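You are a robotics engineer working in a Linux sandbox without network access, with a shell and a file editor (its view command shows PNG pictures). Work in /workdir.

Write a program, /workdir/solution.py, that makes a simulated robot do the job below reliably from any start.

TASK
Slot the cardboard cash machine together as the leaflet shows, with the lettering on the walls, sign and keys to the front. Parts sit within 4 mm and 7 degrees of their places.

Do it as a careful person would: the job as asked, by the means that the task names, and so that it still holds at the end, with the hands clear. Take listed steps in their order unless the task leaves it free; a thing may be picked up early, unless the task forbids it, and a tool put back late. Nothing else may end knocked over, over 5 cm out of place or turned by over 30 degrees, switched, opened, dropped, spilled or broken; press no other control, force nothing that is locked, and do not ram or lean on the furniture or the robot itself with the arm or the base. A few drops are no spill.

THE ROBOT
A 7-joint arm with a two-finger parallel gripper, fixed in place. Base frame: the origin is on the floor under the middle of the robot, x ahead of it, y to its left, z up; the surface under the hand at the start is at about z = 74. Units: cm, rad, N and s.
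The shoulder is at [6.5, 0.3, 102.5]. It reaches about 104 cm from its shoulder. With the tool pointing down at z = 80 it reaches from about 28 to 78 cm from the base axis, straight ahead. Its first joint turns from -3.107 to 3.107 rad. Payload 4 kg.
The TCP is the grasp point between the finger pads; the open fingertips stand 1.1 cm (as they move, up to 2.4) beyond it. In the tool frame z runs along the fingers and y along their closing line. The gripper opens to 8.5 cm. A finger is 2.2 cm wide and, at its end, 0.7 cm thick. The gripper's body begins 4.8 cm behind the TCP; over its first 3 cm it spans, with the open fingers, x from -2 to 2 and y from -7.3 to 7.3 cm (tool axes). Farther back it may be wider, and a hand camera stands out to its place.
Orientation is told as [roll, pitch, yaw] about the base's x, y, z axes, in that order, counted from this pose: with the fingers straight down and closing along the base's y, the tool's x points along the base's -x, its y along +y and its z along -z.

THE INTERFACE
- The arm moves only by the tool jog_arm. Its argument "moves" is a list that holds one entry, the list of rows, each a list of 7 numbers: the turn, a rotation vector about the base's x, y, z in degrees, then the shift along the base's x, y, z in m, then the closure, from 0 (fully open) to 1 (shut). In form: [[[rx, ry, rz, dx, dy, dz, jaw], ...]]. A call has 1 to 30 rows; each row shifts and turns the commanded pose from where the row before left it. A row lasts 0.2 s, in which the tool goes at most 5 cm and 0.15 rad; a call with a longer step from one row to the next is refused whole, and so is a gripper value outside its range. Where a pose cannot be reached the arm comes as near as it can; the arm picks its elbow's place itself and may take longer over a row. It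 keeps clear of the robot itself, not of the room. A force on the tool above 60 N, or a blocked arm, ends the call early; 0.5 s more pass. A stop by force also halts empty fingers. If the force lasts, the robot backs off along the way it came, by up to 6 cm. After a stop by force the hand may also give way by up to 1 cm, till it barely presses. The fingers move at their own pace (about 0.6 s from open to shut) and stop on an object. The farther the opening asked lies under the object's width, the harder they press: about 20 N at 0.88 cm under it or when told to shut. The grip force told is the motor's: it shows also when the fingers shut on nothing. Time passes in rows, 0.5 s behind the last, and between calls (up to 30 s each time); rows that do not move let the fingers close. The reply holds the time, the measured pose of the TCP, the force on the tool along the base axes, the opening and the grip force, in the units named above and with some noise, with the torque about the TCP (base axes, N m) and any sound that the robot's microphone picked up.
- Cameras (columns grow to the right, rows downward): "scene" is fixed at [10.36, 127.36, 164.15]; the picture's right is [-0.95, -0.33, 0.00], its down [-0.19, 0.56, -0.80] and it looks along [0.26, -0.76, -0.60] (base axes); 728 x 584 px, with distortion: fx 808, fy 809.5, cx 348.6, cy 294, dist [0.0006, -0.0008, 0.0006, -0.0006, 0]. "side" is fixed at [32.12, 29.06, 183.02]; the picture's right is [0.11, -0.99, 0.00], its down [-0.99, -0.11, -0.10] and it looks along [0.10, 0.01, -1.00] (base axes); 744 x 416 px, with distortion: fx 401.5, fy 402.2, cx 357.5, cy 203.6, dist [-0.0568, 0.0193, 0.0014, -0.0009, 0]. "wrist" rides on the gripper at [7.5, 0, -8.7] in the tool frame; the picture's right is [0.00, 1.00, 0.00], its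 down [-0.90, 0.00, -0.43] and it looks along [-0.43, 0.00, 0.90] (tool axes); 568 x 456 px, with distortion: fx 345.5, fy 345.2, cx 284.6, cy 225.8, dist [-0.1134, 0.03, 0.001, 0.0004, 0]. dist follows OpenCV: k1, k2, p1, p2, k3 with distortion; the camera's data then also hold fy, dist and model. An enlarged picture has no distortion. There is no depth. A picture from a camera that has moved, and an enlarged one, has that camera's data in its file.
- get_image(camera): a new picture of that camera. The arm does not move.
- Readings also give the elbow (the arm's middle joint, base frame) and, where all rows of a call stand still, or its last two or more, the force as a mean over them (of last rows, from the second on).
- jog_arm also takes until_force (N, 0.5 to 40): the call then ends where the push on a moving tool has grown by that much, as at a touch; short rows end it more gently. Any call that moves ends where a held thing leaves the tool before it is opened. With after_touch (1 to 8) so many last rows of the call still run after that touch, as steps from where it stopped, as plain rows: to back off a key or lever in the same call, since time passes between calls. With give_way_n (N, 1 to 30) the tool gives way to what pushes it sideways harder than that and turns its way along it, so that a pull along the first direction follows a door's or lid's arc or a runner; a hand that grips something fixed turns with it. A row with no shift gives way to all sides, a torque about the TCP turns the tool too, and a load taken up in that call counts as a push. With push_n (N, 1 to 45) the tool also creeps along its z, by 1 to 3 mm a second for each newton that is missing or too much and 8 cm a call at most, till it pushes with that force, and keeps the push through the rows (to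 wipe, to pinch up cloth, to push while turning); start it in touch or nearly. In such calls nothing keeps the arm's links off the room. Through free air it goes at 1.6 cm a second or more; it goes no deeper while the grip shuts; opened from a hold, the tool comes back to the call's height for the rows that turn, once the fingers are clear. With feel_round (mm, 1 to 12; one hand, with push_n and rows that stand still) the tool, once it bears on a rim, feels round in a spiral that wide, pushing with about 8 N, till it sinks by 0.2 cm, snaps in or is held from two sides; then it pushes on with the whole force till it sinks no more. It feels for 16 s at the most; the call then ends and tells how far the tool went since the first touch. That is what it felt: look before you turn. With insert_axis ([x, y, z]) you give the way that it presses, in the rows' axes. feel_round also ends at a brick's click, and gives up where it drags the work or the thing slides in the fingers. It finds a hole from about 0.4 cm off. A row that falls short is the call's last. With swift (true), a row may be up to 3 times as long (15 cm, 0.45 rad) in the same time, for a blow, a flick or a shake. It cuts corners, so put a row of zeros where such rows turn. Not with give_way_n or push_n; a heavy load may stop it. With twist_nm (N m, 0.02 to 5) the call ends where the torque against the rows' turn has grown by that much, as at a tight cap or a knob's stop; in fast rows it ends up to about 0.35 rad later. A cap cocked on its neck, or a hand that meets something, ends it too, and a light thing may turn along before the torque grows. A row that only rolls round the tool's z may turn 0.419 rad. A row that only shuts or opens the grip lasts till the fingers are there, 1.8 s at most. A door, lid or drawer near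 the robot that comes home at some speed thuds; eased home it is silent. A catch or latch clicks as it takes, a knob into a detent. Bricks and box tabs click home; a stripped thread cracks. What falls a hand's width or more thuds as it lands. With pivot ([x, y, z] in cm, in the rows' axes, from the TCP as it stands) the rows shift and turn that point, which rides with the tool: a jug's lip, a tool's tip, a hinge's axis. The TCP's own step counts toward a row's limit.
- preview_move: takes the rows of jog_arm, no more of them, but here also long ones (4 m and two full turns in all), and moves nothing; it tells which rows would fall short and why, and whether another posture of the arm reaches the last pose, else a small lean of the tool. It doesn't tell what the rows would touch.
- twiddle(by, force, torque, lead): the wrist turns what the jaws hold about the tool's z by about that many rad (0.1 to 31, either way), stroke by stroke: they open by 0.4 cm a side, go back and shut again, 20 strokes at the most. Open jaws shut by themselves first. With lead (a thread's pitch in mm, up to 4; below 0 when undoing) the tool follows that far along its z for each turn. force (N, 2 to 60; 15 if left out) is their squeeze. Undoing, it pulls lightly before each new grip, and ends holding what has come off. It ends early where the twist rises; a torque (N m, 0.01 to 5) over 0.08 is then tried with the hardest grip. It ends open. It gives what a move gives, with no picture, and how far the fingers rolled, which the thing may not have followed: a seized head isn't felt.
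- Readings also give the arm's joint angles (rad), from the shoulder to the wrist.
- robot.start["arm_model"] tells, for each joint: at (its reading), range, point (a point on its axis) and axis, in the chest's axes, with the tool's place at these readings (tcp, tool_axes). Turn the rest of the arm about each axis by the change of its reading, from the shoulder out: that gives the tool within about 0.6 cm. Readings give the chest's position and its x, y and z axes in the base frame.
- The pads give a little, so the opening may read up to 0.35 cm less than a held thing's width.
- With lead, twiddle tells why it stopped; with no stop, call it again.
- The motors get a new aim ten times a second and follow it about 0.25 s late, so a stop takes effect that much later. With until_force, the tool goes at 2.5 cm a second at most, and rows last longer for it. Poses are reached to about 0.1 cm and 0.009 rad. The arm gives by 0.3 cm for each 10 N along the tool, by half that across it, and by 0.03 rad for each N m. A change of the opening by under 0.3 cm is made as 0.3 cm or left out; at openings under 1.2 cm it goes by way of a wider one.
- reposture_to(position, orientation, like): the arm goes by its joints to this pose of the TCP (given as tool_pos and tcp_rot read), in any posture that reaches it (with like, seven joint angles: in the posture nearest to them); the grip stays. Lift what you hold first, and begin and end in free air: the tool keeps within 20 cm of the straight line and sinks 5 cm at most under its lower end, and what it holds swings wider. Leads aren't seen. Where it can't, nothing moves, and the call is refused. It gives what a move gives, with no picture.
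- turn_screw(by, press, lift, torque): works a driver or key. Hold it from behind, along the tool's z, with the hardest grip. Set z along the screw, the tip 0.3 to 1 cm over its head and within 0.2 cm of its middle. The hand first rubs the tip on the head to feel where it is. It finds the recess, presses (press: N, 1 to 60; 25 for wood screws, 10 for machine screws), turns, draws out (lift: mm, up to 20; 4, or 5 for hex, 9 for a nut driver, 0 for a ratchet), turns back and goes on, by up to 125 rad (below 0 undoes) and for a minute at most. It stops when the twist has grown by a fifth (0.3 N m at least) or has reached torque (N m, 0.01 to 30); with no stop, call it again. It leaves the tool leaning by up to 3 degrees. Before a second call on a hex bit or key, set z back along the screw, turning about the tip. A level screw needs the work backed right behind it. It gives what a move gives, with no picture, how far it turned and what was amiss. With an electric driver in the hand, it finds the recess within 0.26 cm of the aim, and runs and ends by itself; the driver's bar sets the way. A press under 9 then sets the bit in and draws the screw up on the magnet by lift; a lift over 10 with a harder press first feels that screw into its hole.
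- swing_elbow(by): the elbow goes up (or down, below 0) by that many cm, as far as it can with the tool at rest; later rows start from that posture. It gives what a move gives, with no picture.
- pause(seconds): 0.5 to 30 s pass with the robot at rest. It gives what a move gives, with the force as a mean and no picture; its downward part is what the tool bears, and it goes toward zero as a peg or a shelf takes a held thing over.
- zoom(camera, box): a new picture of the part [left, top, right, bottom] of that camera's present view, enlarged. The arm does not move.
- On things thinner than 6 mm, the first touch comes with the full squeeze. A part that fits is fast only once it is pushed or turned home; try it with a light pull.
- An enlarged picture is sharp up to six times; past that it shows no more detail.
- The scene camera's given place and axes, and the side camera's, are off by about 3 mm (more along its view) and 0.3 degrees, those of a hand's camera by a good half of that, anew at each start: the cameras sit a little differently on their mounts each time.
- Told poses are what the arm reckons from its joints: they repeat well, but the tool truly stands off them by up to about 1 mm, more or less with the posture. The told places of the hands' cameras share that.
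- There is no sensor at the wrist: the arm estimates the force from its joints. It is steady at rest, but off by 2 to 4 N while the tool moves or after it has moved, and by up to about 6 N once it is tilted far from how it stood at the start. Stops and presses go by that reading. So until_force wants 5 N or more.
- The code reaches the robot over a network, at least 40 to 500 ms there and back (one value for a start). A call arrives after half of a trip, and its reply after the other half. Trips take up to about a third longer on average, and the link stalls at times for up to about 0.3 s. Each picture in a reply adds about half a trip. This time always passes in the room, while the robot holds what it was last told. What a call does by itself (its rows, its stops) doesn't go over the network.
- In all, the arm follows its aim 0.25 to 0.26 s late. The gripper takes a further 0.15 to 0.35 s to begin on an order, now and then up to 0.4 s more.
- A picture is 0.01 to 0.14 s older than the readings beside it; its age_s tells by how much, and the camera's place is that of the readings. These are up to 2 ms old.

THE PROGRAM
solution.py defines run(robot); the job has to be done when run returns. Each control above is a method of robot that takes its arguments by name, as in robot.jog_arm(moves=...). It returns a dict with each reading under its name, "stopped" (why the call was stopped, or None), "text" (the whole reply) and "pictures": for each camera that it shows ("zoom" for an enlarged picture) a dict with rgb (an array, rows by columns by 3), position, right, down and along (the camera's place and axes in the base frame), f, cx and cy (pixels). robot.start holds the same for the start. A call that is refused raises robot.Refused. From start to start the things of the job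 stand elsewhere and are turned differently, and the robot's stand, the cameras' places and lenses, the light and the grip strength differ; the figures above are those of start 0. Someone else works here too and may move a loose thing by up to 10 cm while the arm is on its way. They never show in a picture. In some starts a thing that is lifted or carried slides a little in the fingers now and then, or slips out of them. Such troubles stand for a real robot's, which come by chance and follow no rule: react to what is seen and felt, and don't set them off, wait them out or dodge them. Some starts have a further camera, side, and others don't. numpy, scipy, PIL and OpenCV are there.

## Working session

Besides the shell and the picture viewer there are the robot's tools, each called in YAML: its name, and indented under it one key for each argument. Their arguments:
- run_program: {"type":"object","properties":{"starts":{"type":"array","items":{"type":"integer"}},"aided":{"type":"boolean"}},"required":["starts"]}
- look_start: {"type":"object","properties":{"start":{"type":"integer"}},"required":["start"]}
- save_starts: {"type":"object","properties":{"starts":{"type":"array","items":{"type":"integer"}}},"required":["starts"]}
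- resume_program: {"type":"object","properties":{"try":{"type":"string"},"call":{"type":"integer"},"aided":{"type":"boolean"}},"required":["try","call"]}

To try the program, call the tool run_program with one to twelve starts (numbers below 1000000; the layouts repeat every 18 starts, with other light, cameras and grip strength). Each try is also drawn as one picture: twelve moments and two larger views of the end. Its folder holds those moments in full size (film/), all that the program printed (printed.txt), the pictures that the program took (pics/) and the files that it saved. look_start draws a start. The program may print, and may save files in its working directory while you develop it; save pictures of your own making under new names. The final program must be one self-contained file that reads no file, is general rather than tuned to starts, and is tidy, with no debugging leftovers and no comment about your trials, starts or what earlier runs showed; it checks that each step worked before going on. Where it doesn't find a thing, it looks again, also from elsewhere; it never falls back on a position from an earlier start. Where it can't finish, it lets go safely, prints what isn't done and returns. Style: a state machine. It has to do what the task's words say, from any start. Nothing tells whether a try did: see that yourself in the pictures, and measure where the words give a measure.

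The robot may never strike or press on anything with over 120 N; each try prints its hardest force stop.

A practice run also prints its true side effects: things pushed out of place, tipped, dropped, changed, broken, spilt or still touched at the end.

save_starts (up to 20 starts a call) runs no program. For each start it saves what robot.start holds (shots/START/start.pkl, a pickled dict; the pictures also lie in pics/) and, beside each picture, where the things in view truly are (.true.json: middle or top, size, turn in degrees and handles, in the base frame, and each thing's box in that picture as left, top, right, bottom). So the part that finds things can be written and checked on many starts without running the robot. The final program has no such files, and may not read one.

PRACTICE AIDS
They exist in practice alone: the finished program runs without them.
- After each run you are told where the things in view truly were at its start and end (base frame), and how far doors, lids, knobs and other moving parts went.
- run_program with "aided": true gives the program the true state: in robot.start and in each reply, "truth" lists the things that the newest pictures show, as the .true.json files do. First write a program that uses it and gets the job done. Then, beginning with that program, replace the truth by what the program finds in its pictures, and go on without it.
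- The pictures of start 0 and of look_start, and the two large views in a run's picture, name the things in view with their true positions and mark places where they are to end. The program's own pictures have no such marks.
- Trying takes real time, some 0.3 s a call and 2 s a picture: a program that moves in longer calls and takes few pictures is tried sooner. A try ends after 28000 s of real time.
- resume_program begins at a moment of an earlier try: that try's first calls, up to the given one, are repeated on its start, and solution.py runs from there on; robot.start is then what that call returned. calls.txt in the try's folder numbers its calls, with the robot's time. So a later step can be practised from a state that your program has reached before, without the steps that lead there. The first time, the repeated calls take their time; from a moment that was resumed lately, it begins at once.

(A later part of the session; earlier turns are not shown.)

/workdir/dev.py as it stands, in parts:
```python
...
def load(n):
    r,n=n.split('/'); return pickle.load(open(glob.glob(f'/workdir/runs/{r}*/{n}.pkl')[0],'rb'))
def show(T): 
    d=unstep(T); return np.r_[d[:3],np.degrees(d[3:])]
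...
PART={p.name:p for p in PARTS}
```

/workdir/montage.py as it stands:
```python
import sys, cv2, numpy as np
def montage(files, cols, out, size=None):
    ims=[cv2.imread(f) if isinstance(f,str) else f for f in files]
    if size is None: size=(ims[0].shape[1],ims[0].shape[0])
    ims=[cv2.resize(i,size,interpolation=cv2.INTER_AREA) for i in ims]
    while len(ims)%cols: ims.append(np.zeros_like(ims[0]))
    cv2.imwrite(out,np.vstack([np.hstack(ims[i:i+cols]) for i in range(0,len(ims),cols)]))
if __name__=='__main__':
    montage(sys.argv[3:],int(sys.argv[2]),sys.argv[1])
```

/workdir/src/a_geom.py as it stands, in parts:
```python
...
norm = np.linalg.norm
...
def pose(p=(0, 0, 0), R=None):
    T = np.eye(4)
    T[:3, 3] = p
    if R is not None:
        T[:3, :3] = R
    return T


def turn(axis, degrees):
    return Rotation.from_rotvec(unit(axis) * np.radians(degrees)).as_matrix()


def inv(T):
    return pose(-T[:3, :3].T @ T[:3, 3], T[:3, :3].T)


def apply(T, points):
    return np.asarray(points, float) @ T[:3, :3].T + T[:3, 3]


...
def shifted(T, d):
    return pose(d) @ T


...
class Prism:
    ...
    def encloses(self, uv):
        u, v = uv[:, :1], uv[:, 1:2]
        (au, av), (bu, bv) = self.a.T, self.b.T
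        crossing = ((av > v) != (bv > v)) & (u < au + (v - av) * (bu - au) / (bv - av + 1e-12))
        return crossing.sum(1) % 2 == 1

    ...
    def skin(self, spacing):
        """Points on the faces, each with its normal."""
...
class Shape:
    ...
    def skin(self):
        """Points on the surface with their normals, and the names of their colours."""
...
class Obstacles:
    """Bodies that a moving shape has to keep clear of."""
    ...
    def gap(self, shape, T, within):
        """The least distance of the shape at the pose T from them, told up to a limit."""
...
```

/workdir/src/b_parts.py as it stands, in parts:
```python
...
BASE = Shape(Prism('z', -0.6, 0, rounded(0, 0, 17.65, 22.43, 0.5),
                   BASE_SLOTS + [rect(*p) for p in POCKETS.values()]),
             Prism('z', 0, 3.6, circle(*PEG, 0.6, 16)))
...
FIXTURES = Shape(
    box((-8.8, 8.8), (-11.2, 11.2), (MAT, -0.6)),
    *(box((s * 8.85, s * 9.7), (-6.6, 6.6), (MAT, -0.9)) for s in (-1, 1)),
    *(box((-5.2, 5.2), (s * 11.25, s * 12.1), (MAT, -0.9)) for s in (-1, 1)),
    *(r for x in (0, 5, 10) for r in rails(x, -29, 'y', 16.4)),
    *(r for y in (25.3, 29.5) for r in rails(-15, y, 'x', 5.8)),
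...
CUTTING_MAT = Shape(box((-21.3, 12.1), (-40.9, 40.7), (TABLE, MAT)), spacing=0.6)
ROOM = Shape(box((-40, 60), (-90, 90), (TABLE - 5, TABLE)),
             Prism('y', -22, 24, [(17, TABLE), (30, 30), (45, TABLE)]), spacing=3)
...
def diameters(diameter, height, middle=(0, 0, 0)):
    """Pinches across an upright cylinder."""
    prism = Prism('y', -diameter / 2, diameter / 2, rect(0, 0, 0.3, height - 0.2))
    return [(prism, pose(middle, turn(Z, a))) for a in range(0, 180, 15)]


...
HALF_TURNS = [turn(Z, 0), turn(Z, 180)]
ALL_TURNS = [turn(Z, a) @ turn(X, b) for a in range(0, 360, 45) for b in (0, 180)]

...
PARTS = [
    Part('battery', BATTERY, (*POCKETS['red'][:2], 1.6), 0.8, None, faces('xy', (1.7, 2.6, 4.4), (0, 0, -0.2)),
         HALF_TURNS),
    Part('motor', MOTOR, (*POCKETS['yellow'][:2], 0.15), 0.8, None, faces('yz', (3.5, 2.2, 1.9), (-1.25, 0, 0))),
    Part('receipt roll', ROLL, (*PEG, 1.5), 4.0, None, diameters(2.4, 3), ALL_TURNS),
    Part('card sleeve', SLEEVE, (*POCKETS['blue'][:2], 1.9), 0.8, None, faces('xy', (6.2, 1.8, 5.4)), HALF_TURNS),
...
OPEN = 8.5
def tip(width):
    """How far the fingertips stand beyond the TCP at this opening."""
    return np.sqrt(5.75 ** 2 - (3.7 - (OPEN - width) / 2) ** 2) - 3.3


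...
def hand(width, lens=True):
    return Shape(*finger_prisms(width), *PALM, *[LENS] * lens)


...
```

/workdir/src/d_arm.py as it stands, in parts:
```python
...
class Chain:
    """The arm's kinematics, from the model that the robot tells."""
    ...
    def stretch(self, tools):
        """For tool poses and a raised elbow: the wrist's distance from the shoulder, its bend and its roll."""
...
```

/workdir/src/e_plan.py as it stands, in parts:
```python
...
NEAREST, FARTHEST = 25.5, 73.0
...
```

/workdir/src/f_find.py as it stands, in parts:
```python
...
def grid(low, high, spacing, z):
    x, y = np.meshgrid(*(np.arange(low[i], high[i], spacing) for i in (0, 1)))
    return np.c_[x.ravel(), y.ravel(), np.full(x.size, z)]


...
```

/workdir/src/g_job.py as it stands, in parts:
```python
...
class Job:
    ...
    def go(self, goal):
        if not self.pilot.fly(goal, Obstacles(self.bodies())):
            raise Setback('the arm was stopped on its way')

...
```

```bash
cd /workdir && cat > src/e_qgrasp.py <<'E'


# ----------------------------------------------------------------------------
# Choosing how to hold a part
# ----------------------------------------------------------------------------

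STEEPEST = 66


@lru_cache(None)
def holds(part):
    """Tool poses in the part's frame that pinch it, with their widths and how poorly each one holds."""
    tools, widths, costs = [], [], []
    weight = part.shape.skin[0][:, 0].mean(0)
    for prism, at in part.pinches:
        width = prism.hi - prism.lo
        uv = grid(prism.low + 0.04, prism.high, 0.12, 0)[:, :2]
        uv = uv[prism.encloses(uv)]
        middle = (prism.axes @ apply(inv(at), weight))[:2]
        for angle in np.radians(np.arange(0, 360, 7.5)):
            ahead, aside = np.array([np.cos(angle), np.sin(angle)]), np.array([-np.sin(angle), np.cos(angle)])
            s, t = uv @ ahead, uv @ aside
            z = np.r_[ahead, 0] @ prism.axes
            for offset in (t.min() + t.max()) / 2 + np.arange(-12, 13) * np.clip(np.ptp(t) / 8, 0.4, 0.9):
                strip = np.abs(t - offset) < 1.05
                for depth in (0.6, 0.8, 1.05, 1.4, 1.8, 2.3, 2.8) if strip.any() else ():
                    reach = s[strip].min() + depth
                    patch = uv[strip & (s < reach - 0.1)]
                    if len(patch) < 14 or reach > s[strip].max() + 0.6:
                        continue
                    centre = patch.mean(0)
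                    cost = 0.5 / norm(patch.std(0)) + 0.1 * norm(centre - middle) \
                        + 0.8 * abs(centre @ aside - offset) + 0.3 * max(0, reach - centre @ ahead - 1.3)
                    tcp = np.r_[ahead * (reach - tip(width)) + aside * offset, 0] @ prism.axes
                    for y in (prism.axes[2], -prism.axes[2]):
                        tools.append(at @ pose(tcp, np.c_[np.cross(y, z), y, z]))
                        widths.append(width)
                        costs.append(cost)
    return np.array(tools), np.array(widths), np.array(costs)


class Grasp:
    """tool: the tool's pose in the part's frame. goal: where the part is to go. The openings are in cm."""

    def __init__(self, tool, width, goal, opening, release, cost):
        self.tool, self.width, self.goal = tool, width, goal
        self.opening, self.release, self.cost = opening, release, cost


def strain(chain, tools):
    """How awkward each tool pose is for the arm: infinite where it cannot be taken."""
    lean = np.degrees(np.arccos((-tools[:, 2, 2]).clip(-1, 1)))
    reach, bend, roll = chain.stretch(tools)
    cost = 0.004 * lean + 0.12 * (reach - 69.5).clip(0) + 0.08 * (30 - reach).clip(0) \
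        + 2 * (bend - 1.8).clip(0) + 0.8 * (np.abs(roll) - 2.3).clip(0)
    return np.where((lean < STEEPEST) & (reach > NEAREST) & (reach < FARTHEST) & (bend < 1.98), cost, np.inf)


def leeway(obstacles, tool, width, gaps, rise):
    """The opening that leaves the hand most room at a pose and on its ways there, and that room."""
    def room(opening, poses):
        shape, least = hand(round(min(max(opening, 1.3), OPEN), 1)), 0.5
        for T in poses:
            least = min(least, obstacles.gap(shape, T, 0.5))
            if least < 0.1:
                break
        return least

    ways = [tool, tool @ pose((0, 0, -1.5)), tool @ pose((0, 0, -3.5))]
    if room(width + 0.3, [tool]) < 0.1:
        return OPEN, 0.0
    best = max((room(width + 2 * gap, ways), gap) for gap in gaps)
    lifted = room(width, [shifted(tool, (0, 0, z)) for z in np.linspace(0, rise, 5)[2:]] if rise > 2 else [])
    return min(max(width + 2 * best[1], 1.3), OPEN), min(best[0], lifted)


def choose_grasp(chain, part, here, goals, bodies, rise=0.0):
    """The best grasp that takes the part from here to one of the goals, coming down by `rise`, or None."""
    tools, widths, costs = holds(part)
    picks = here @ tools
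    costs = costs + np.maximum(strain(chain, picks), strain(chain, shifted(picks, (0, 0, 2.5))))
    usable = np.flatnonzero(np.isfinite(costs))
    if not len(usable):
        return None
    table = []
    for goal in goals:
        places = goal @ tools[usable]
        table.append(costs[usable] + 0.3 * (1 + places[:, 2, 2]) + strain(chain, places)
                     + 0.5 * strain(chain, shifted(places, (0, 0, rise + 0.8))))
    table = np.array(table)
    at_pick = Obstacles([*bodies, (part.shape, here)])
    at_goal = lru_cache(None)(lambda g: Obstacles([*bodies, (part.shape, goals[g])]))
    picking = lru_cache(None)(lambda i: leeway(at_pick, picks[i], widths[i], (0.75, 0.5, 0.3), 0))
    best = None
    for flat in np.argsort(table, axis=None)[:min(np.isfinite(table).sum(), 2500)]:
        g, j = np.unravel_index(flat, table.shape)
        if best and table[g, j] > best.cost - 0.03:
            break
        i = usable[j]
        opening, room = picking(i)
        if room < 0.12:
            continue
        release, room_there = leeway(at_goal(g), goals[g] @ tools[i], widths[i], (0.5, 0.3), rise)
        cost = table[g, j] + 1.5 * (1.0 - room - room_there)
        if room_there >= 0.12 and (best is None or cost < best.cost):
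            best = Grasp(tools[i], widths[i], goals[g], opening, release, cost)
    return best
E
cat > t10.py <<'E'
from dev import *
import sys
res={}
for f in glob.glob('v/loose_*.pkl'): res.update(pickle.load(open(f,'rb')))
for s in map(int,sys.argv[1:]):
    K=pickle.load(open(f'runs/011_start{s}/log.pkl','rb'))['kit']; chain=Chain(pickle.load(open(f'shots/{s}/start.pkl','rb')))
    at={p:p.rack if p.rack is not None else res[s,p.name] for p in PARTS}
    print('start',s)
    for p in PARTS:
        bodies=[(sh,K) for sh in (ROOM,CUTTING_MAT,FIXTURES,BASE)]+[(q.shape,K@T) for q,T in at.items() if q is not p]
        t0=time.time(); g=choose_grasp(chain,p,K@at[p],[K@p.place@t for t in p.twins],bodies,p.entry); t0=time.time()-t0
        if g is None: print(f'  {p.name:16s} NONE {t0:.1f}s')
        else:
            a,b=K@at[p]@g.tool,g.goal@g.tool; r=chain.stretch(np.array([a,b])); k=inv(K)@b
            print(f'  {p.name:16s} c{g.cost:.2f} w{g.width:.1f} o{g.opening:.1f} r{g.release:.1f} tcp',(k[:3,3]-p.place[:3,3]).round(1),'z',k[:3,2].round(1),'cam',k[:3,0].round(1),'reach',r[0].round(0),'roll',r[2].round(1),f'{t0:.1f}s')
        at[p]=p.place
E
export OMP_NUM_THREADS=1; (python t10.py 0 1 > v/o1.txt 2>&1 & python t10.py 8 10 > v/o2.txt 2>&1; wait); cat v/o1.txt v/o2.txt
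```

```text
start 0
  battery          c0.67 w1.7 o3.2 r2.7 tcp [-0.  -0.   1.5] z [-0. -0. -1.] cam [-0.  1. -0.] reach [29. 60.] roll [1.2 1.1] 0.9s
  motor            c1.10 w2.2 o3.7 r3.2 tcp [-1.2  0.   2.6] z [-0.  0. -1.] cam [ 1. -0. -0.] reach [38. 52.] roll [-0.7 -0.5] 1.5s
  receipt roll     NONE 11.1s
  card sleeve      c0.68 w1.8 o3.3 r2.8 tcp [0.  0.  2.1] z [ 0.  0. -1.] cam [ 1. -0.  0.] reach [30. 52.] roll [-0.7 -0.5] 0.6s
  right bearer     c0.68 w0.6 o2.1 r1.6 tcp [-0.   0.   2.7] z [-0.  0. -1.] cam [ 1. -0. -0.] reach [65. 55.] roll [-1.  -0.5] 0.4s
  left bearer      c0.93 w0.6 o1.6 r1.6 tcp [-0.   0.   3.9] z [-0.  0. -1.] cam [ 1. -0. -0.] reach [68. 60.] roll [-1.  -0.7] 0.7s
  back roller      c0.84 w1.8 o3.3 r2.8 tcp [ 0. -0.  2.] z [-0. -0. -1.] cam [-0.  1. -0.] reach [56. 59.] roll [0.6 1. ] 0.2s
  front roller     c0.84 w1.8 o3.3 r2.8 tcp [-0.  0.  2.] z [-0. -0. -1.] cam [-0.  1. -0.] reach [59. 56.] roll [0.7 0.9] 0.2s
  money            c1.52 w8.0 o8.5 r8.5 tcp [-0.   0.   0.9] z [-0. -0. -1.] cam [-0.  1. -0.] reach [45. 58.] roll [1.2 1. ] 6.6s
  right side wall  c0.98 w0.6 o1.6 r1.6 tcp [ 1.  -0.  -0.1] z [ 0.4 -0.  -0.9] cam [ 0.9 -0.   0.4] reach [69. 44.] roll [-1.3 -0.4] 0.8s
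  left side wall   c1.24 w0.6 o2.1 r1.6 tcp [ 1.3  0.  -0.1] z [ 0.6 -0.  -0.8] cam [ 0.8 -0.   0.6] reach [70. 49.] roll [-1.5 -1.9] 0.9s
  front wall       c0.90 w0.6 o2.1 r1.6 tcp [ 0.  -2.7  3.1] z [-0. -0. -1.] cam [-0.  1. -0.] reach [50. 51.] roll [1.6 1. ] 1.4s
  back wall        c1.19 w0.6 o2.1 r1.6 tcp [ 0.  -1.8  6.6] z [-0. -0. -1.] cam [-0.  1. -0.] reach [61. 65.] roll [1.6 1.1] 1.0s
  screen           c0.81 w0.6 o2.1 r1.6 tcp [-0.  -0.   3.6] z [-0. -0. -1.] cam [-0.  1. -0.] reach [55. 62.] roll [1.6 1.1] 0.8s
  deck             c3.26 w1.8 o3.3 r2.8 tcp [-0.1  5.6  3.3] z [ 0.4  0.2 -0.9] cam [0.7 0.4 0.5] reach [69. 43.] roll [-0.6 -0.1] 2.9s
  card             c1.15 w0.3 o1.8 r1.3 tcp [-0.  -0.   5.8] z [-0.  0. -1.] cam [ 1. -0. -0.] reach [36. 53.] roll [ 0.1 -0.5] 1.2s
  key block        c2.03 w5.6 o7.1 r6.2 tcp [1.8 0.  1.8] z [-0.1  0.  -1. ] cam [ 1.  -0.  -0.1] reach [29. 61.] roll [-0.8 -0.5] 3.1s
  roof             c0.80 w5.8 o7.3 r6.8 tcp [-0.  -0.   1.4] z [-0. -0. -1.] cam [-0.  1. -0.] reach [43. 64.] roll [1.6 1.1] 0.4s
  sign             c0.62 w0.6 o2.1 r1.6 tcp [ 0.  -0.   1.9] z [-0. -0. -1.] cam [-0.  1. -0.] reach [65. 65.] roll [0.7 1.1] 0.4s
start 1
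  battery          c2.00 w2.6 o4.1 r3.6 tcp [-1.6 -0.   1.7] z [ 0.8  0.  -0.6] cam [-0.6 -0.  -0.8] reach [57. 37.] roll [2.8 0.1] 0.4s
  motor            c1.10 w2.2 o3.7 r3.2 tcp [-1.2  0.   2.6] z [-0. -0. -1.] cam [ 1.  0. -0.] reach [34. 52.] roll [ 0.2 -0.5] 0.8s
  receipt roll     NONE 13.3s
  card sleeve      c0.67 w1.8 o2.8 r2.8 tcp [ 0.  -0.   2.1] z [ 0. -0. -1.] cam [ 1. -0.  0.] reach [34. 52.] roll [-0.1 -0.5] 0.0s
  right bearer     c0.68 w0.6 o2.1 r1.6 tcp [-0.   0.   2.7] z [-0. -0. -1.] cam [ 1.  0. -0.] reach [65. 55.] roll [-1.  -0.5] 0.1s
  left bearer      c0.93 w0.6 o1.6 r1.6 tcp [-0.  -0.   3.9] z [-0. -0. -1.] cam [ 1.  0. -0.] reach [68. 60.] roll [-1.  -0.7] 0.3s
  back roller      c0.84 w1.8 o3.3 r2.8 tcp [-0.   0.   1.8] z [ 0. -0. -1.] cam [ 0.  1. -0.] reach [56. 59.] roll [0.6 1. ] 0.0s
  front roller     c0.84 w1.8 o3.3 r2.8 tcp [-0.  0.  2.] z [ 0. -0. -1.] cam [ 0.  1. -0.] reach [59. 56.] roll [0.7 0.9] 0.0s
  money            c1.53 w8.0 o8.5 r8.5 tcp [-0.   0.   0.9] z [ 0. -0. -1.] cam [-0. -1.  0.] reach [48. 58.] roll [ 0.8 -2.2] 6.2s
  right side wall  c0.98 w0.6 o1.6 r1.6 tcp [ 1.  -0.  -0.1] z [ 0.4  0.  -0.9] cam [0.9 0.  0.4] reach [69. 44.] roll [-1.3 -0.4] 0.1s
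  left side wall   c1.25 w0.6 o2.1 r1.6 tcp [ 1.3  0.  -0.1] z [ 0.6  0.  -0.8] cam [-0.8 -0.  -0.6] reach [70. 49.] roll [1.6 1.2] 0.1s
  front wall       c0.90 w0.6 o2.1 r1.6 tcp [ 0.  -2.7  3.1] z [ 0. -0. -1.] cam [ 0.  1. -0.] reach [50. 51.] roll [1.6 1. ] 0.7s
  back wall        c1.19 w0.6 o2.1 r1.6 tcp [ 0.  -1.8  6.6] z [ 0. -0. -1.] cam [ 0.  1. -0.] reach [61. 65.] roll [1.6 1.1] 0.0s
  screen           c0.81 w0.6 o2.1 r1.6 tcp [ 0.  -0.   3.6] z [ 0. -0. -1.] cam [-0. -1.  0.] reach [55. 62.] roll [-1.6 -2.1] 0.0s
  deck             c3.26 w1.8 o3.3 r2.8 tcp [-0.1  5.6  3.3] z [ 0.4  0.3 -0.9] cam [0.8 0.4 0.5] reach [69. 43.] roll [-0.6 -0.1] 1.9s
  card             c1.15 w0.3 o1.8 r1.3 tcp [-0.  -0.   5.8] z [-0. -0. -1.] cam [ 1.  0. -0.] reach [36. 53.] roll [ 0.1 -0.5] 0.8s
  key block        c1.96 w5.6 o7.1 r6.2 tcp [-1.6  0.   1.8] z [-0. -0. -1.] cam [ 1.  0. -0.] reach [40. 55.] roll [-2.5 -0.6] 6.3s
  roof             c0.80 w5.8 o7.3 r6.8 tcp [-0.  -0.   1.4] z [ 0. -0. -1.] cam [-0. -1.  0.] reach [43. 65.] roll [-1.6 -2.1] 0.0s
  sign             c0.62 w0.6 o2.1 r1.6 tcp [ 0.  -0.   1.9] z [ 0. -0. -1.] cam [ 0.  1. -0.] reach [65. 65.] roll [0.7 1.1] 0.0s
start 8
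  battery          c0.60 w1.7 o3.2 r2.7 tcp [ 0.  -0.   1.5] z [-0. -0. -1.] cam [-0. -1.  0.] reach [35. 62.] roll [-2.  -2.1] 0.9s
  motor            c1.10 w2.2 o3.7 r3.2 tcp [-1.2  0.   2.6] z [-0. -0. -1.] cam [ 1.  0. -0.] reach [37. 55.] roll [-0.5 -0.6] 1.5s
  receipt roll     NONE 3.7s
  card sleeve      c0.67 w1.8 o3.3 r2.8 tcp [0.  0.  2.1] z [ 0. -0. -1.] cam [ 1. -0.  0.] reach [34. 55.] roll [ 0.8 -0.5] 0.7s
  right bearer     c0.68 w0.6 o2.1 r1.6 tcp [-0.   0.   2.7] z [-0. -0. -1.] cam [ 1.  0. -0.] reach [69. 58.] roll [-1.1 -0.6] 0.4s
  left bearer      c1.09 w0.6 o1.6 r1.6 tcp [-2.1  0.   2.8] z [ 0.1  0.  -1. ] cam [1.  0.  0.1] reach [70. 58.] roll [-1.2 -0.9] 0.7s
  back roller      c0.84 w1.8 o3.3 r2.8 tcp [0. 0. 2.] z [-0. -0. -1.] cam [ 0.  1. -0.] reach [61. 62.] roll [0.5 0.9] 0.3s
  front roller     c0.84 w1.8 o3.3 r2.8 tcp [0. 0. 2.] z [-0. -0. -1.] cam [ 0.  1. -0.] reach [63. 59.] roll [0.6 0.9] 0.2s
  money            c1.52 w8.0 o8.5 r8.5 tcp [0.  0.  0.9] z [-0.  0. -1.] cam [0. 1. 0.] reach [46. 61.] roll [0.7 0.9] 7.1s
  right side wall  c1.33 w0.6 o2.1 r1.6 tcp [ 1.3  0.  -0.1] z [ 0.6  0.  -0.8] cam [0.8 0.  0.6] reach [71. 41.] roll [-1.5 -0.6] 0.8s
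  left side wall   c2.39 w0.6 o2.1 r1.6 tcp [-4.9  0.  -0.2] z [ 0.9  0.  -0.5] cam [-0.5 -0.  -0.9] reach [73. 46.] roll [1.4 0.5] 0.9s
  front wall       c0.90 w0.6 o2.1 r1.6 tcp [ 0.  -2.7  3.1] z [-0. -0. -1.] cam [-0. -1.  0.] reach [50. 54.] roll [-1.6 -2.2] 1.4s
  back wall        c1.31 w0.6 o2.1 r1.6 tcp [ 0.  -0.9  6.7] z [ 0.   0.1 -1. ] cam [0.  1.  0.1] reach [61. 65.] roll [1.6 1.1] 1.1s
  screen           c0.81 w0.6 o2.1 r1.6 tcp [ 0.  -0.   3.6] z [-0. -0. -1.] cam [ 0.  1. -0.] reach [55. 65.] roll [1.5 1. ] 0.8s
  deck             c3.40 w1.8 o3.3 r2.8 tcp [-0.6  5.3  3. ] z [ 0.6  0.4 -0.7] cam [0.6 0.4 0.7] reach [67. 39.] roll [-0.3 -0.3] 2.1s
  card             c1.15 w0.3 o1.8 r1.3 tcp [0.  0.  5.8] z [-0. -0. -1.] cam [ 1.  0. -0.] reach [36. 56.] roll [-0.1 -0.5] 1.2s
  key block        c1.78 w5.6 o7.1 r6.2 tcp [-1.6  0.   1.8] z [-0. -0. -1.] cam [ 1.  0. -0.] reach [39. 58.] roll [-0.5 -0.7] 5.2s
  roof             c0.80 w5.8 o7.3 r6.8 tcp [ 0.  -0.   1.2] z [-0. -0. -1.] cam [-0. -1.  0.] reach [43. 67.] roll [-1.7 -2.1] 0.4s
  sign             c0.62 w0.6 o2.1 r1.6 tcp [ 0.  -0.   1.9] z [-0. -0. -1.] cam [ 0.  1. -0.] reach [69. 68.] roll [0.7 1. ] 0.4s
start 10
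  battery          c0.65 w2.6 o4.1 r3.6 tcp [ 0.  -0.   1.4] z [-0. -0. -1.] cam [ 1.  0. -0.] reach [41. 69.] roll [ 1.4 -0.4] 0.1s
  motor            c1.25 w2.2 o3.7 r3.2 tcp [-0.5  0.   2.7] z [-0.1 -0.  -1. ] cam [ 1.   0.  -0.1] reach [32. 66.] roll [ 0.9 -0.4] 0.6s
  receipt roll     NONE 19.2s
  card sleeve      c0.72 w6.2 o7.7 r7.2 tcp [-0.  -0.   1.5] z [ 0. -0. -1.] cam [ 0.  1. -0.] reach [45. 61.] roll [-1.3  1.2] 0.0s
  right bearer     c0.81 w0.6 o2.1 r1.6 tcp [-0.3  0.   2.8] z [ 0.1 -0.  -1. ] cam [1.  0.  0.1] reach [68. 60.] roll [-1.  -0.5] 0.1s
  left bearer      c1.13 w0.6 o1.6 r1.6 tcp [-2.1  0.   2.8] z [ 0.1 -0.  -1. ] cam [1.  0.  0.1] reach [70. 63.] roll [-1.  -0.7] 0.4s
  back roller      c0.84 w1.8 o3.3 r2.8 tcp [-0.  0.  2.] z [ 0. -0. -1.] cam [ 0.  1. -0.] reach [62. 68.] roll [0.7 1.1] 0.0s
  front roller     c0.84 w1.8 o3.3 r2.8 tcp [-0.  0.  2.] z [ 0. -0. -1.] cam [ 0.  1. -0.] reach [66. 64.] roll [0.8 1. ] 0.0s
  money            c2.05 w8.0 o8.5 r8.5 tcp [0.  1.8 0.9] z [ 0.  0. -1.] cam [0. 1. 0.] reach [61. 67.] roll [-0.6  1. ] 3.5s
  right side wall  c1.19 w0.6 o2.1 r1.6 tcp [ 1.3  0.  -0.1] z [ 0.6  0.  -0.8] cam [0.8 0.  0.6] reach [70. 47.] roll [-1.4 -0.4] 0.1s
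  left side wall   c1.66 w0.6 o2.1 r1.6 tcp [ 1.4  0.  -0.1] z [ 0.7 -0.  -0.7] cam [-0.7  0.  -0.7] reach [73. 54.] roll [1.7 1.2] 0.1s
  front wall       c0.90 w0.6 o2.1 r1.6 tcp [-0.  -2.7  3.1] z [ 0. -0. -1.] cam [-0. -1.  0.] reach [60. 60.] roll [-1.5 -2. ] 0.7s
  back wall        c2.28 w0.6 o2.1 r1.6 tcp [0.  0.1 7.3] z [-0.   0.6 -0.8] cam [-0.   0.8  0.6] reach [72. 68.] roll [1.8 1.6] 0.0s
  screen           c1.07 w0.6 o2.1 r1.6 tcp [ 0.  -0.5  3.7] z [ 0.   0.1 -1. ] cam [ 0.  -1.  -0.1] reach [65. 69.] roll [-1.4 -1.9] 0.0s
  deck             c3.40 w1.8 o3.3 r2.8 tcp [-0.6  5.3  3. ] z [ 0.6  0.4 -0.7] cam [0.6 0.4 0.7] reach [69. 44.] roll [-0.2 -0. ] 0.8s
  card             c1.15 w0.3 o1.8 r1.3 tcp [0.  0.  5.8] z [-0. -0. -1.] cam [ 1.  0. -0.] reach [46. 62.] roll [ 0.1 -0.4] 0.8s
  key block        c1.77 w5.6 o7.1 r6.2 tcp [-1.5  0.   1.8] z [-0. -0. -1.] cam [ 1.  0. -0.] reach [38. 64.] roll [ 0.8 -0.5] 4.1s
  roof             c1.02 w5.8 o7.3 r6.8 tcp [ 0.  -0.5  1. ] z [ 0.   0.4 -0.9] cam [-0.   0.9  0.4] reach [54. 68.] roll [2.1 1.4] 0.0s
  sign             c0.95 w0.6 o2.1 r1.6 tcp [ 0.  -0.7  2.3] z [ 0.   0.4 -0.9] cam [-0.   0.9  0.4] reach [64. 69.] roll [1.2 1.4] 0.0s
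```

```bash
cd /workdir && cat > t11.py <<'E'
from dev import *
p=PART['receipt roll']; tools,w,c=holds(p); print(len(c))
K=pickle.load(open(f'runs/011_start0/log.pkl','rb'))['kit']
bodies=[(sh,K) for sh in (ROOM,CUTTING_MAT,FIXTURES,BASE)]
ob=Obstacles(bodies+[(p.shape,K@p.place)])
v=np.flatnonzero(tools[:,2,2]<-0.99)
for i in v[np.argsort(c[v])][:200:24]:
    print(c[i],tools[i][:3,3],leeway(ob,K@p.place@tools[i],w[i],(0.5,),0),[round(Obstacles([b]).gap(hand(2.7),K@p.place@tools[i],0.5),2) for b in ob.bodies])
E
python t11.py; python - <<'E'
import cv2
a=cv2.imread('/workdir/runs/011_start1/pics/'+sorted(__import__('os').listdir('/workdir/runs/011_start1/pics'))[-1]); print(a.shape)
E
```

```text
38544
0.6801622413138095 [ 0.109 -0.029  0.889] (8.5, 0.0) [np.float64(0.5), np.float64(0.5), np.float64(0.5), np.float64(-0.08), np.float64(0.15)]
0.6802739458961068 [-0.029 -0.109  0.889] (8.5, 0.0) [np.float64(0.5), np.float64(0.5), np.float64(0.5), np.float64(-0.08), np.float64(0.15)]
0.6814733493377604 [-0.01   0.003  0.893] (8.5, 0.0) [np.float64(0.5), np.float64(0.5), np.float64(0.5), np.float64(-0.0), np.float64(0.15)]
0.7724176062542103 [-0.01   0.003  1.393] (np.float64(3.4), 0.5) [np.float64(0.5), np.float64(0.5), np.float64(0.5), np.float64(0.5), np.float64(0.15)]
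0.7974786351604601 [ 0.172 -0.046  1.385] (np.float64(3.4), np.float64(0.4760706587731107)) [np.float64(0.5), np.float64(0.5), np.float64(0.5), np.float64(0.42), np.float64(0.15)]
0.7975014357965292 [-0.046 -0.172  1.385] (np.float64(3.4), np.float64(0.4760706587731107)) [np.float64(0.5), np.float64(0.5), np.float64(0.5), np.float64(0.42), np.float64(0.15)]
0.9916252931954442 [-0.01   0.003  1.893] (np.float64(3.4), 0.5) [np.float64(0.5), np.float64(0.5), np.float64(0.5), np.float64(0.5), np.float64(0.15)]
1.0001622413138096 [ 0.255 -0.068  0.942] (8.5, 0.0) [np.float64(0.5), np.float64(0.5), np.float64(0.5), np.float64(-0.03), np.float64(0.15)]
1.0001917254703605 [ 0.254 -0.441  0.837] (8.5, 0.0) [np.float64(0.5), np.float64(0.5), np.float64(0.47), np.float64(-0.13), np.float64(0.15)]
(581, 728, 3)
```

```bash
cd /workdir && python - <<'E'
s=open('src/a_geom.py').read()
s+='''
    def gaps(self, points, within):
        """The points' distances from them, told up to a limit."""
        flat = points.reshape(-1, 3)
        return np.min([shape.gaps(T, flat, within) for shape, T in self.bodies], 0).reshape(points.shape[:-1])
'''
open('src/a_geom.py','w').write(s)
s=open('src/b_parts.py').read()
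s=s.replace("for a in range(0, 180, 15)]","for a in range(0, 180, 20)]").replace("range(0, 360, 45) for b","range(0, 360, 60) for b")
open('src/b_parts.py','w').write(s)
s=open('src/e_qgrasp.py').read()
i=s.index('def choose_grasp')
s=s[:i]+'''def choose_grasp(chain, part, here, goals, bodies, rise=0.0):
    """The best grasp that takes the part from here to one of the goals, coming down by `rise`, or None."""
    tools, widths, costs = holds(part)
    outposts = np.array([np.c_[np.full_like(widths, x), s * (widths / 2 + y), tip(widths) - z, np.ones_like(widths)]
                         for x, y, z in ((0.75, 0.2, 0), (-0.75, 0.2, 0), (1.1, 0.6, 0.4), (-1.1, 0.6, 0.4))
                         for s in (-1, 1)])
    outposts = np.einsum('nij,knj->nki', tools[:, :3], outposts)

    def priced(T, obstacles, lift, costs):
        costs = costs + (strain(chain, T @ tools) + strain(chain, shifted(T @ tools, (0, 0, lift)))) / 2
        usable = np.flatnonzero(np.isfinite(costs))
        if len(usable):
            costs[usable[obstacles.gaps(apply(T, outposts[usable]), 0.2).min(1) < 0.12]] = np.inf
        return costs

    at_pick, *at_goals = (Obstacles([*bodies, (part.shape, T)]) for T in (here, *goals))
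    costs = priced(here, at_pick, 2.5, costs)
    table = np.array([priced(T, at, rise + 0.8, costs + 0.3 * (1 + (T @ tools)[:, 2, 2]))
                      for T, at in zip(goals, at_goals)])
    picking = lru_cache(None)(lambda i: leeway(at_pick, here @ tools[i], widths[i], (0.75, 0.5, 0.3), 0))
    best = None
    for flat in np.argsort(table, axis=None)[:min(np.isfinite(table).sum(), 2500)]:
        g, i = np.unravel_index(flat, table.shape)
        if best and table[g, i] > best.cost - 0.05:
            break
        opening, room = picking(i)
        if room < 0.12:
            continue
        release, room_there = leeway(at_goals[g], goals[g] @ tools[i], widths[i], (0.5, 0.3), rise)
        cost = table[g, i] + 1.5 * sum(max(0, min(0.45, (OPEN - widths[i]) / 2) - r) for r in (room, room_there))
        if room_there >= 0.12 and (best is None or cost < best.cost):
            best = Grasp(tools[i], widths[i], goals[g], opening, release, cost)
    return best
'''
open('src/e_qgrasp.py','w').write(s)
s=open('t10.py').read()
s=s.replace("        else:\n","        elif p.rack is None or g.cost>2.2:\n")
open('t10.py','w').write(s)
E
export OMP_NUM_THREADS=1; (python t10.py 0 1 3 7 8 10 > v/o1.txt 2>&1 & python t10.py 11 12 13 14 16 17 > v/o2.txt 2>&1; wait); cat v/o1.txt v/o2.txt | awk '/start/ || /NONE/ || !/c0\.|c1\.[0-4]/'
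```

```text
start 0
  deck             c3.13 w1.8 o3.3 r2.8 tcp [-0.7  5.5  3. ] z [ 0.7  0.2 -0.7] cam [0.7 0.2 0.7] reach [65. 37.] roll [-1.5 -0.4] 1.5s
  key block        c2.13 w5.6 o7.1 r6.2 tcp [-1.3  0.   1.9] z [-0.1  0.  -1. ] cam [ 1.  -0.  -0.1] reach [27. 58.] roll [-0.9 -0.5] 0.9s
start 1
  battery          c1.82 w2.6 o4.1 r3.6 tcp [-1.4 -0.   1.2] z [ 0.7  0.  -0.7] cam [0.7 0.  0.7] reach [59. 39.] roll [-0.3 -2.8] 0.2s
  deck             c3.13 w1.8 o3.3 r2.8 tcp [-0.7  5.5  3. ] z [ 0.7  0.2 -0.7] cam [0.7 0.2 0.7] reach [65. 37.] roll [-1.5 -0.4] 0.7s
  key block        c2.07 w5.6 o7.1 r6.2 tcp [-1.3  0.   1.9] z [-0.1  0.  -1. ] cam [ 1.   0.  -0.1] reach [37. 59.] roll [-2.5 -0.5] 0.7s
start 3
  motor            c1.98 w2.2 o3.7 r3.2 tcp [-2.4  0.   2.7] z [ 0.3  0.  -1. ] cam [1.  0.  0.3] reach [26. 42.] roll [-2.5 -0.5] 0.2s
  deck             c3.07 w1.8 o3.3 r2.8 tcp [-0.2  5.6  3.2] z [ 0.4  0.1 -0.9] cam [0.9 0.3 0.4] reach [70. 45.] roll [-0.7 -0.3] 0.9s
  key block        c1.91 w5.6 o7.1 r6.2 tcp [-1.3  0.   1.9] z [-0.1 -0.  -1. ] cam [ 1.   0.  -0.1] reach [40. 56.] roll [ 0.8 -0.4] 0.6s
start 7
  receipt roll     c2.81 w2.4 o3.9 r3.4 tcp [-0.9  1.6  2. ] z [ 0.4 -0.7 -0.5] cam [ 0.3 -0.4  0.9] reach [48. 65.] roll [ 0.1 -2.3] 1.3s
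  deck             c3.04 w1.8 o3.3 r2.8 tcp [-0.2  5.6  3.2] z [ 0.4  0.1 -0.9] cam [0.9 0.3 0.4] reach [69. 46.] roll [-0.5 -0.1] 1.0s
  key block        c2.28 w5.6 o7.1 r6.2 tcp [-1.3 -0.   1.9] z [-0.1 -0.  -1. ] cam [ 1.  -0.  -0.1] reach [38. 59.] roll [ 2.8 -0.3] 0.9s
start 8
  receipt roll     c2.67 w2.4 o3.9 r3.4 tcp [-1.7  0.6  2. ] z [ 0.8 -0.3 -0.5] cam [ 0.5 -0.2  0.9] reach [47. 55.] roll [-0.2 -2.5] 1.1s
  left side wall   c2.27 w0.6 o2.1 r1.6 tcp [-4.9  0.  -0.2] z [ 0.9  0.  -0.5] cam [-0.5 -0.  -0.9] reach [73. 46.] roll [1.4 0.5] 0.1s
  deck             c3.13 w1.8 o3.3 r2.8 tcp [-0.7  5.5  3. ] z [ 0.7  0.2 -0.7] cam [0.7 0.2 0.7] reach [69. 41.] roll [-1.2 -0.5] 0.3s
  key block        c1.92 w5.6 o7.1 r6.2 tcp [-1.3  0.   1.9] z [-0.1 -0.  -1. ] cam [ 1.   0.  -0.1] reach [42. 61.] roll [-0.3 -0.6] 0.6s
start 10
  receipt roll     c1.65 w2.4 o3.9 r3.4 tcp [-0.2 -0.3  2.3] z [ 0.1  0.1 -1. ] cam [0.5 0.9 0.1] reach [48. 68.] roll [-2.   0.6] 34.7s
  deck             c3.27 w1.8 o3.3 r2.8 tcp [-0.7  5.5  3. ] z [ 0.7  0.2 -0.7] cam [0.7 0.2 0.7] reach [71. 44.] roll [-1.  -0.2] 0.2s
  key block        c1.91 w5.6 o7.1 r6.2 tcp [-1.3  0.   1.9] z [-0.1 -0.  -1. ] cam [ 1.   0.  -0.1] reach [41. 67.] roll [ 0.5 -0.5] 0.5s
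start 11
  motor            c1.58 w2.2 o3.7 r3.2 tcp [-0.   0.   2.7] z [-0.3  0.  -1. ] cam [ 1.  -0.  -0.3] reach [27. 67.] roll [ 0.9 -0.4] 0.8s
  receipt roll     c1.56 w2.4 o3.9 r3.4 tcp [-0.  -0.   2.3] z [ 0.  0. -1.] cam [0.8 0.6 0. ] reach [33. 70.] roll [-1.6  0.1] 12.2s
  left side wall   c3.47 w0.6 o2.1 r1.6 tcp [-9.5  0.  -0.7] z [ 0.9 -0.  -0.5] cam [-0.5  0.  -0.9] reach [73. 46.] roll [1.4 0.5] 0.8s
  deck             c3.26 w1.8 o3.3 r2.8 tcp [-0.5  5.2  3. ] z [ 0.5  0.5 -0.7] cam [0.5 0.5 0.7] reach [69. 42.] roll [-0.1  0. ] 1.1s
  key block        c1.91 w5.6 o7.1 r6.2 tcp [-1.3  0.   1.9] z [-0.1  0.  -1. ] cam [ 1.  -0.  -0.1] reach [51. 65.] roll [-0.6 -0.6] 1.2s
start 12
  receipt roll     NONE 37.2s
  deck             c2.87 w1.8 o3.3 r2.8 tcp [-0.3  5.6  3.1] z [ 0.2  0.1 -1. ] cam [0.9 0.3 0.3] reach [69. 46.] roll [-0.5 -0.2] 0.8s
  key block        c1.91 w5.6 o7.1 r6.2 tcp [-1.3  0.   1.9] z [-0.1  0.  -1. ] cam [ 1.  -0.  -0.1] reach [31. 54.] roll [-1.3 -0.4] 0.4s
start 13
  motor            c1.87 w2.2 o2.8 r3.2 tcp [-2.9 -0.   2.6] z [ 0.3 -0.  -1. ] cam [ 1.  -0.   0.3] reach [35. 50.] roll [ 0.4 -0.4] 0.3s
  receipt roll     c2.34 w2.4 o3.9 r3.4 tcp [-1.4  1.2  2. ] z [ 0.7 -0.6 -0.5] cam [ 0.4 -0.3  0.9] reach [56. 62.] roll [-0.4 -2.3] 3.3s
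  back wall        c2.59 w0.6 o2.1 r1.6 tcp [-0.   5.4  7.7] z [-0.   0.6 -0.8] cam [ 0.  -0.8 -0.6] reach [72. 68.] roll [-1.3 -1.5] 0.1s
  deck             c3.13 w1.8 o3.3 r2.8 tcp [-0.7  5.5  3. ] z [ 0.7  0.2 -0.7] cam [0.7 0.2 0.7] reach [67. 41.] roll [-0.3 -0.2] 0.4s
  key block        c1.92 w5.6 o7.1 r6.2 tcp [-1.3 -0.   1.9] z [-0.1  0.  -1. ] cam [ 1.  -0.  -0.1] reach [41. 65.] roll [-2.2 -0.4] 0.8s
start 14
  motor            c2.13 w2.2 o2.8 r3.2 tcp [0.3 0.  2.5] z [-0.4  0.  -0.9] cam [ 0.9 -0.  -0.4] reach [58. 70.] roll [0.7 0. ] 0.5s
  back wall        NONE 0.1s
  deck             c2.74 w1.8 o3.3 r2.8 tcp [0.  5.8 3.2] z [ 0.3 -0.  -1. ] cam [1.  0.  0.3] reach [68. 52.] roll [-0.6 -0.1] 0.6s
  key block        c1.92 w5.6 o7.1 r6.2 tcp [-1.3 -0.   1.9] z [-0.1 -0.  -1. ] cam [ 1.  -0.  -0.1] reach [49. 62.] roll [ 0.2 -0. ] 0.6s
start 16
  receipt roll     c1.55 w2.4 o3.9 r3.4 tcp [-0.  -0.   2.3] z [ 0.  0. -1.] cam [0.9 0.3 0. ] reach [42. 70.] roll [-1.1 -0.1] 30.9s
  back wall        c2.58 w0.6 o2.1 r1.6 tcp [-0.   5.4  7.7] z [-0.   0.6 -0.8] cam [ 0.  -0.8 -0.6] reach [72. 68.] roll [-1.3 -1.5] 0.1s
  deck             c3.13 w1.8 o3.3 r2.8 tcp [-0.7  5.5  3. ] z [ 0.7  0.2 -0.7] cam [0.7 0.2 0.7] reach [67. 41.] roll [-0.3 -0.2] 0.3s
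  key block        c1.91 w5.6 o7.1 r6.2 tcp [-1.3 -0.   1.9] z [-0.1  0.  -1. ] cam [ 1.  -0.  -0.1] reach [50. 65.] roll [-0.4 -0.4] 0.5s
start 17
  motor            c1.51 w2.2 o3.7 r3.2 tcp [-1.2 -0.   2.7] z [ 0.1 -0.  -1. ] cam [-1.   0.  -0.1] reach [35. 54.] roll [0.2 2.8] 0.1s
  back wall        NONE 0.1s
  deck             c3.08 w1.8 o3.3 r2.8 tcp [-0.7  5.8  3. ] z [ 0.7 -0.  -0.7] cam [0.7 0.  0.7] reach [68. 42.] roll [-1.5 -0.5] 0.5s
  key block        c1.91 w5.6 o7.1 r6.2 tcp [-1.3 -0.   1.9] z [-0.1 -0.  -1. ] cam [ 1.  -0.  -0.1] reach [47. 63.] roll [-0.2 -0.3] 0.5s
```

```bash
cd /workdir && cat > t11.py <<'E'
from dev import *
p=PART['back wall']; tools,w,c=holds(p); print(len(c))
for s in (10,13,14,16,17):
    K=pickle.load(open(f'runs/011_start{s}/log.pkl','rb'))['kit']; chain=Chain(pickle.load(open(f'shots/{s}/start.pkl','rb')))
    print(s,show(K).round(1),chain.shoulder)
    ok=(tools[:,2,2]<-0.41)&(c<2.2)
    for off in ((0,0,14.8),(-3.5,0,14.8),(0,0,5),(0,0,0)):
        r=np.array([chain.stretch(T@tools[ok])[0] for T in (K@p.rack,K@pose((0,0,2.5))@p.rack,K@p.place,K@pose(off)@p.place)])
        i=r.max(0).argmin(); print('  ',off,r[:,i].round(1),tools[ok][i][:3,3].round(1),tools[ok][i][:3,2].round(1),c[ok][i].round(2))
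p=PART['left side wall']; tools,w,c=holds(p)
for s in (8,11):
    K=pickle.load(open(f'runs/011_start{s}/log.pkl','rb'))['kit']; chain=Chain(pickle.load(open(f'shots/{s}/start.pkl','rb')))
    print(s,show(K).round(1),chain.shoulder)
    for cm in (0.8,1.2,2.2):
      ok=(tools[:,2,2]<-0.41)&(c<cm)
      for lean in (0,2,4):
        r=chain.stretch(K@p.rack@pose((0,0,-8))@pose(R=turn(X,lean))@pose((0,0,8))@tools[ok])[0]; i=r.argmin(); print('  ',cm,lean,r[i].round(1),tools[ok][i][:3,3].round(1),tools[ok][i][:3,2].round(1))
E
python t11.py
```

```text
15186
10 [65.1 29.  76.6 -0.  -0.  -0.1] [  6.     -0.008 102.5  ]
   (0, 0, 14.8) [71.3 71.5 67.3 70.5] [0.  7.9 7.5] [ 0.   0.8 -0.6] 1.96
   (-3.5, 0, 14.8) [70.8 71.2 69.4 70.5] [0.  8.  7.3] [ 0.   0.6 -0.8] 1.74
   (0, 0, 5) [70.8 71.2 69.4 70.5] [0.  8.  7.3] [ 0.   0.6 -0.8] 1.74
   (0, 0, 0) [70.7 71.2 70.9 70.9] [0.  8.3 7.2] [ 0.   0.5 -0.9] 1.72
13 [65.1 23.9 76.6 -0.  -0.   0.1] [  5.98   -0.018 102.48 ]
   (0, 0, 14.8) [72.1 72.5 68.  72.3] [0.  6.8 7.3] [ 0.   0.6 -0.8] 1.66
   (-3.5, 0, 14.8) [71.5 72.  69.5 71. ] [0.  8.3 7.2] [ 0.   0.5 -0.9] 1.72
   (0, 0, 5) [71.5 72.  69.5 70.7] [0.  8.3 7.2] [ 0.   0.5 -0.9] 1.72
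   (0, 0, 0) [71.2 71.8 70.9 70.9] [0.  8.8 7. ] [ 0.   0.4 -0.9] 1.75
14 [ 48.7 -43.1  76.6  -0.   -0.  -45. ] [  6.01    0.019 102.47 ]
   (0, 0, 14.8) [71.3 71.4 70.3 72.7] [ 0.  -6.5  7.7] [ 0.  -0.9 -0.5] 2.04
   (-3.5, 0, 14.8) [71.  71.2 71.  70.2] [ 0.  -4.3  7.9] [ 0.  -0.9 -0.5] 2.1
   (0, 0, 5) [71.1 71.2 70.8 71.3] [ 0.  -4.7  7.7] [ 0.  -0.9 -0.5] 1.92
   (0, 0, 0) [71.  71.2 71.  71. ] [ 0.  -4.3  7.9] [ 0.  -0.9 -0.5] 2.1
16 [65.1 24.1 76.6 -0.  -0.   0. ] [  6.     0.   102.48]
   (0, 0, 14.8) [72.  72.5 68.1 72.4] [0.  6.8 7.3] [ 0.   0.6 -0.8] 1.66
   (-3.5, 0, 14.8) [71.4 71.9 69.5 71.1] [0.  8.3 7.2] [ 0.   0.5 -0.9] 1.72
   (0, 0, 5) [71.4 71.9 69.5 70.8] [0.  8.3 7.2] [ 0.   0.5 -0.9] 1.72
   (0, 0, 0) [71.2 71.7 71.  71. ] [0.  8.8 7. ] [ 0.   0.4 -0.9] 1.75
17 [64.9 19.2 76.6 -0.  -0.  -0.1] [  6.      0.012 102.49 ]
   (0, 0, 14.8) [72.4 72.9 68.1 72.8] [0.  7.3 7.1] [ 0.   0.5 -0.9] 1.62
   (-3.5, 0, 14.8) [71.6 72.2 69.5 71.4] [0.  8.8 7. ] [ 0.   0.4 -0.9] 1.75
   (0, 0, 5) [71.4 72.1 70.5 71.9] [ 0.  -8.4  6.9] [ 0.  -0.3 -1. ] 1.62
   (0, 0, 0) [70.8 71.4 71.2 71.2] [ 0.  -8.8  7. ] [ 0.  -0.4 -0.9] 1.76
8 [55.  34.1 76.6 -0.  -0.  -0.1] [  5.99    0.022 102.49 ]
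   0.8 0 73.7 [1.6 0.  0.2] [ 0.9  0.  -0.5]
   0.8 2 72.9 [1.6 0.  0.2] [ 0.9  0.  -0.5]
   0.8 4 72.1 [1.6 0.  0.2] [ 0.9  0.  -0.5]
   1.2 0 73.1 [-3.6  0.   0.1] [ 0.9  0.  -0.5]
   1.2 2 72.2 [-4.3  0.  -0.1] [ 0.8  0.  -0.6]
   1.2 4 71.3 [-4.3  0.  -0.1] [ 0.8  0.  -0.6]
   2.2 0 72.8 [-9.1  0.  -0.9] [ 0.8  0.  -0.6]
   2.2 2 71.8 [-9.1  0.  -0.9] [ 0.8  0.  -0.6]
   2.2 4 70.9 [-8.8  0.  -0. ] [ 0.7  0.  -0.7]
11 [59.9 34.2 76.5 -0.  -0.   0.1] [  5.98   -0.008 102.47 ]
   0.8 0 74.6 [1.6 0.  0.2] [ 0.9  0.  -0.5]
   0.8 2 73.8 [1.6 0.  0.2] [ 0.9  0.  -0.5]
   0.8 4 73.0 [1.6 0.  0.2] [ 0.9  0.  -0.5]
   1.2 0 73.6 [-3.6  0.   0.1] [ 0.9  0.  -0.5]
   1.2 2 72.8 [-3.6  0.   0.1] [ 0.9  0.  -0.5]
   1.2 4 72.0 [-4.3  0.  -0.1] [ 0.8  0.  -0.6]
   2.2 0 73.0 [-9.3  0.  -0.8] [ 0.9  0.  -0.5]
   2.2 2 72.2 [-9.1  0.  -0.9] [ 0.8  0.  -0.6]
   2.2 4 71.3 [-9.1  0.  -0.9] [ 0.8  0.  -0.6]
```

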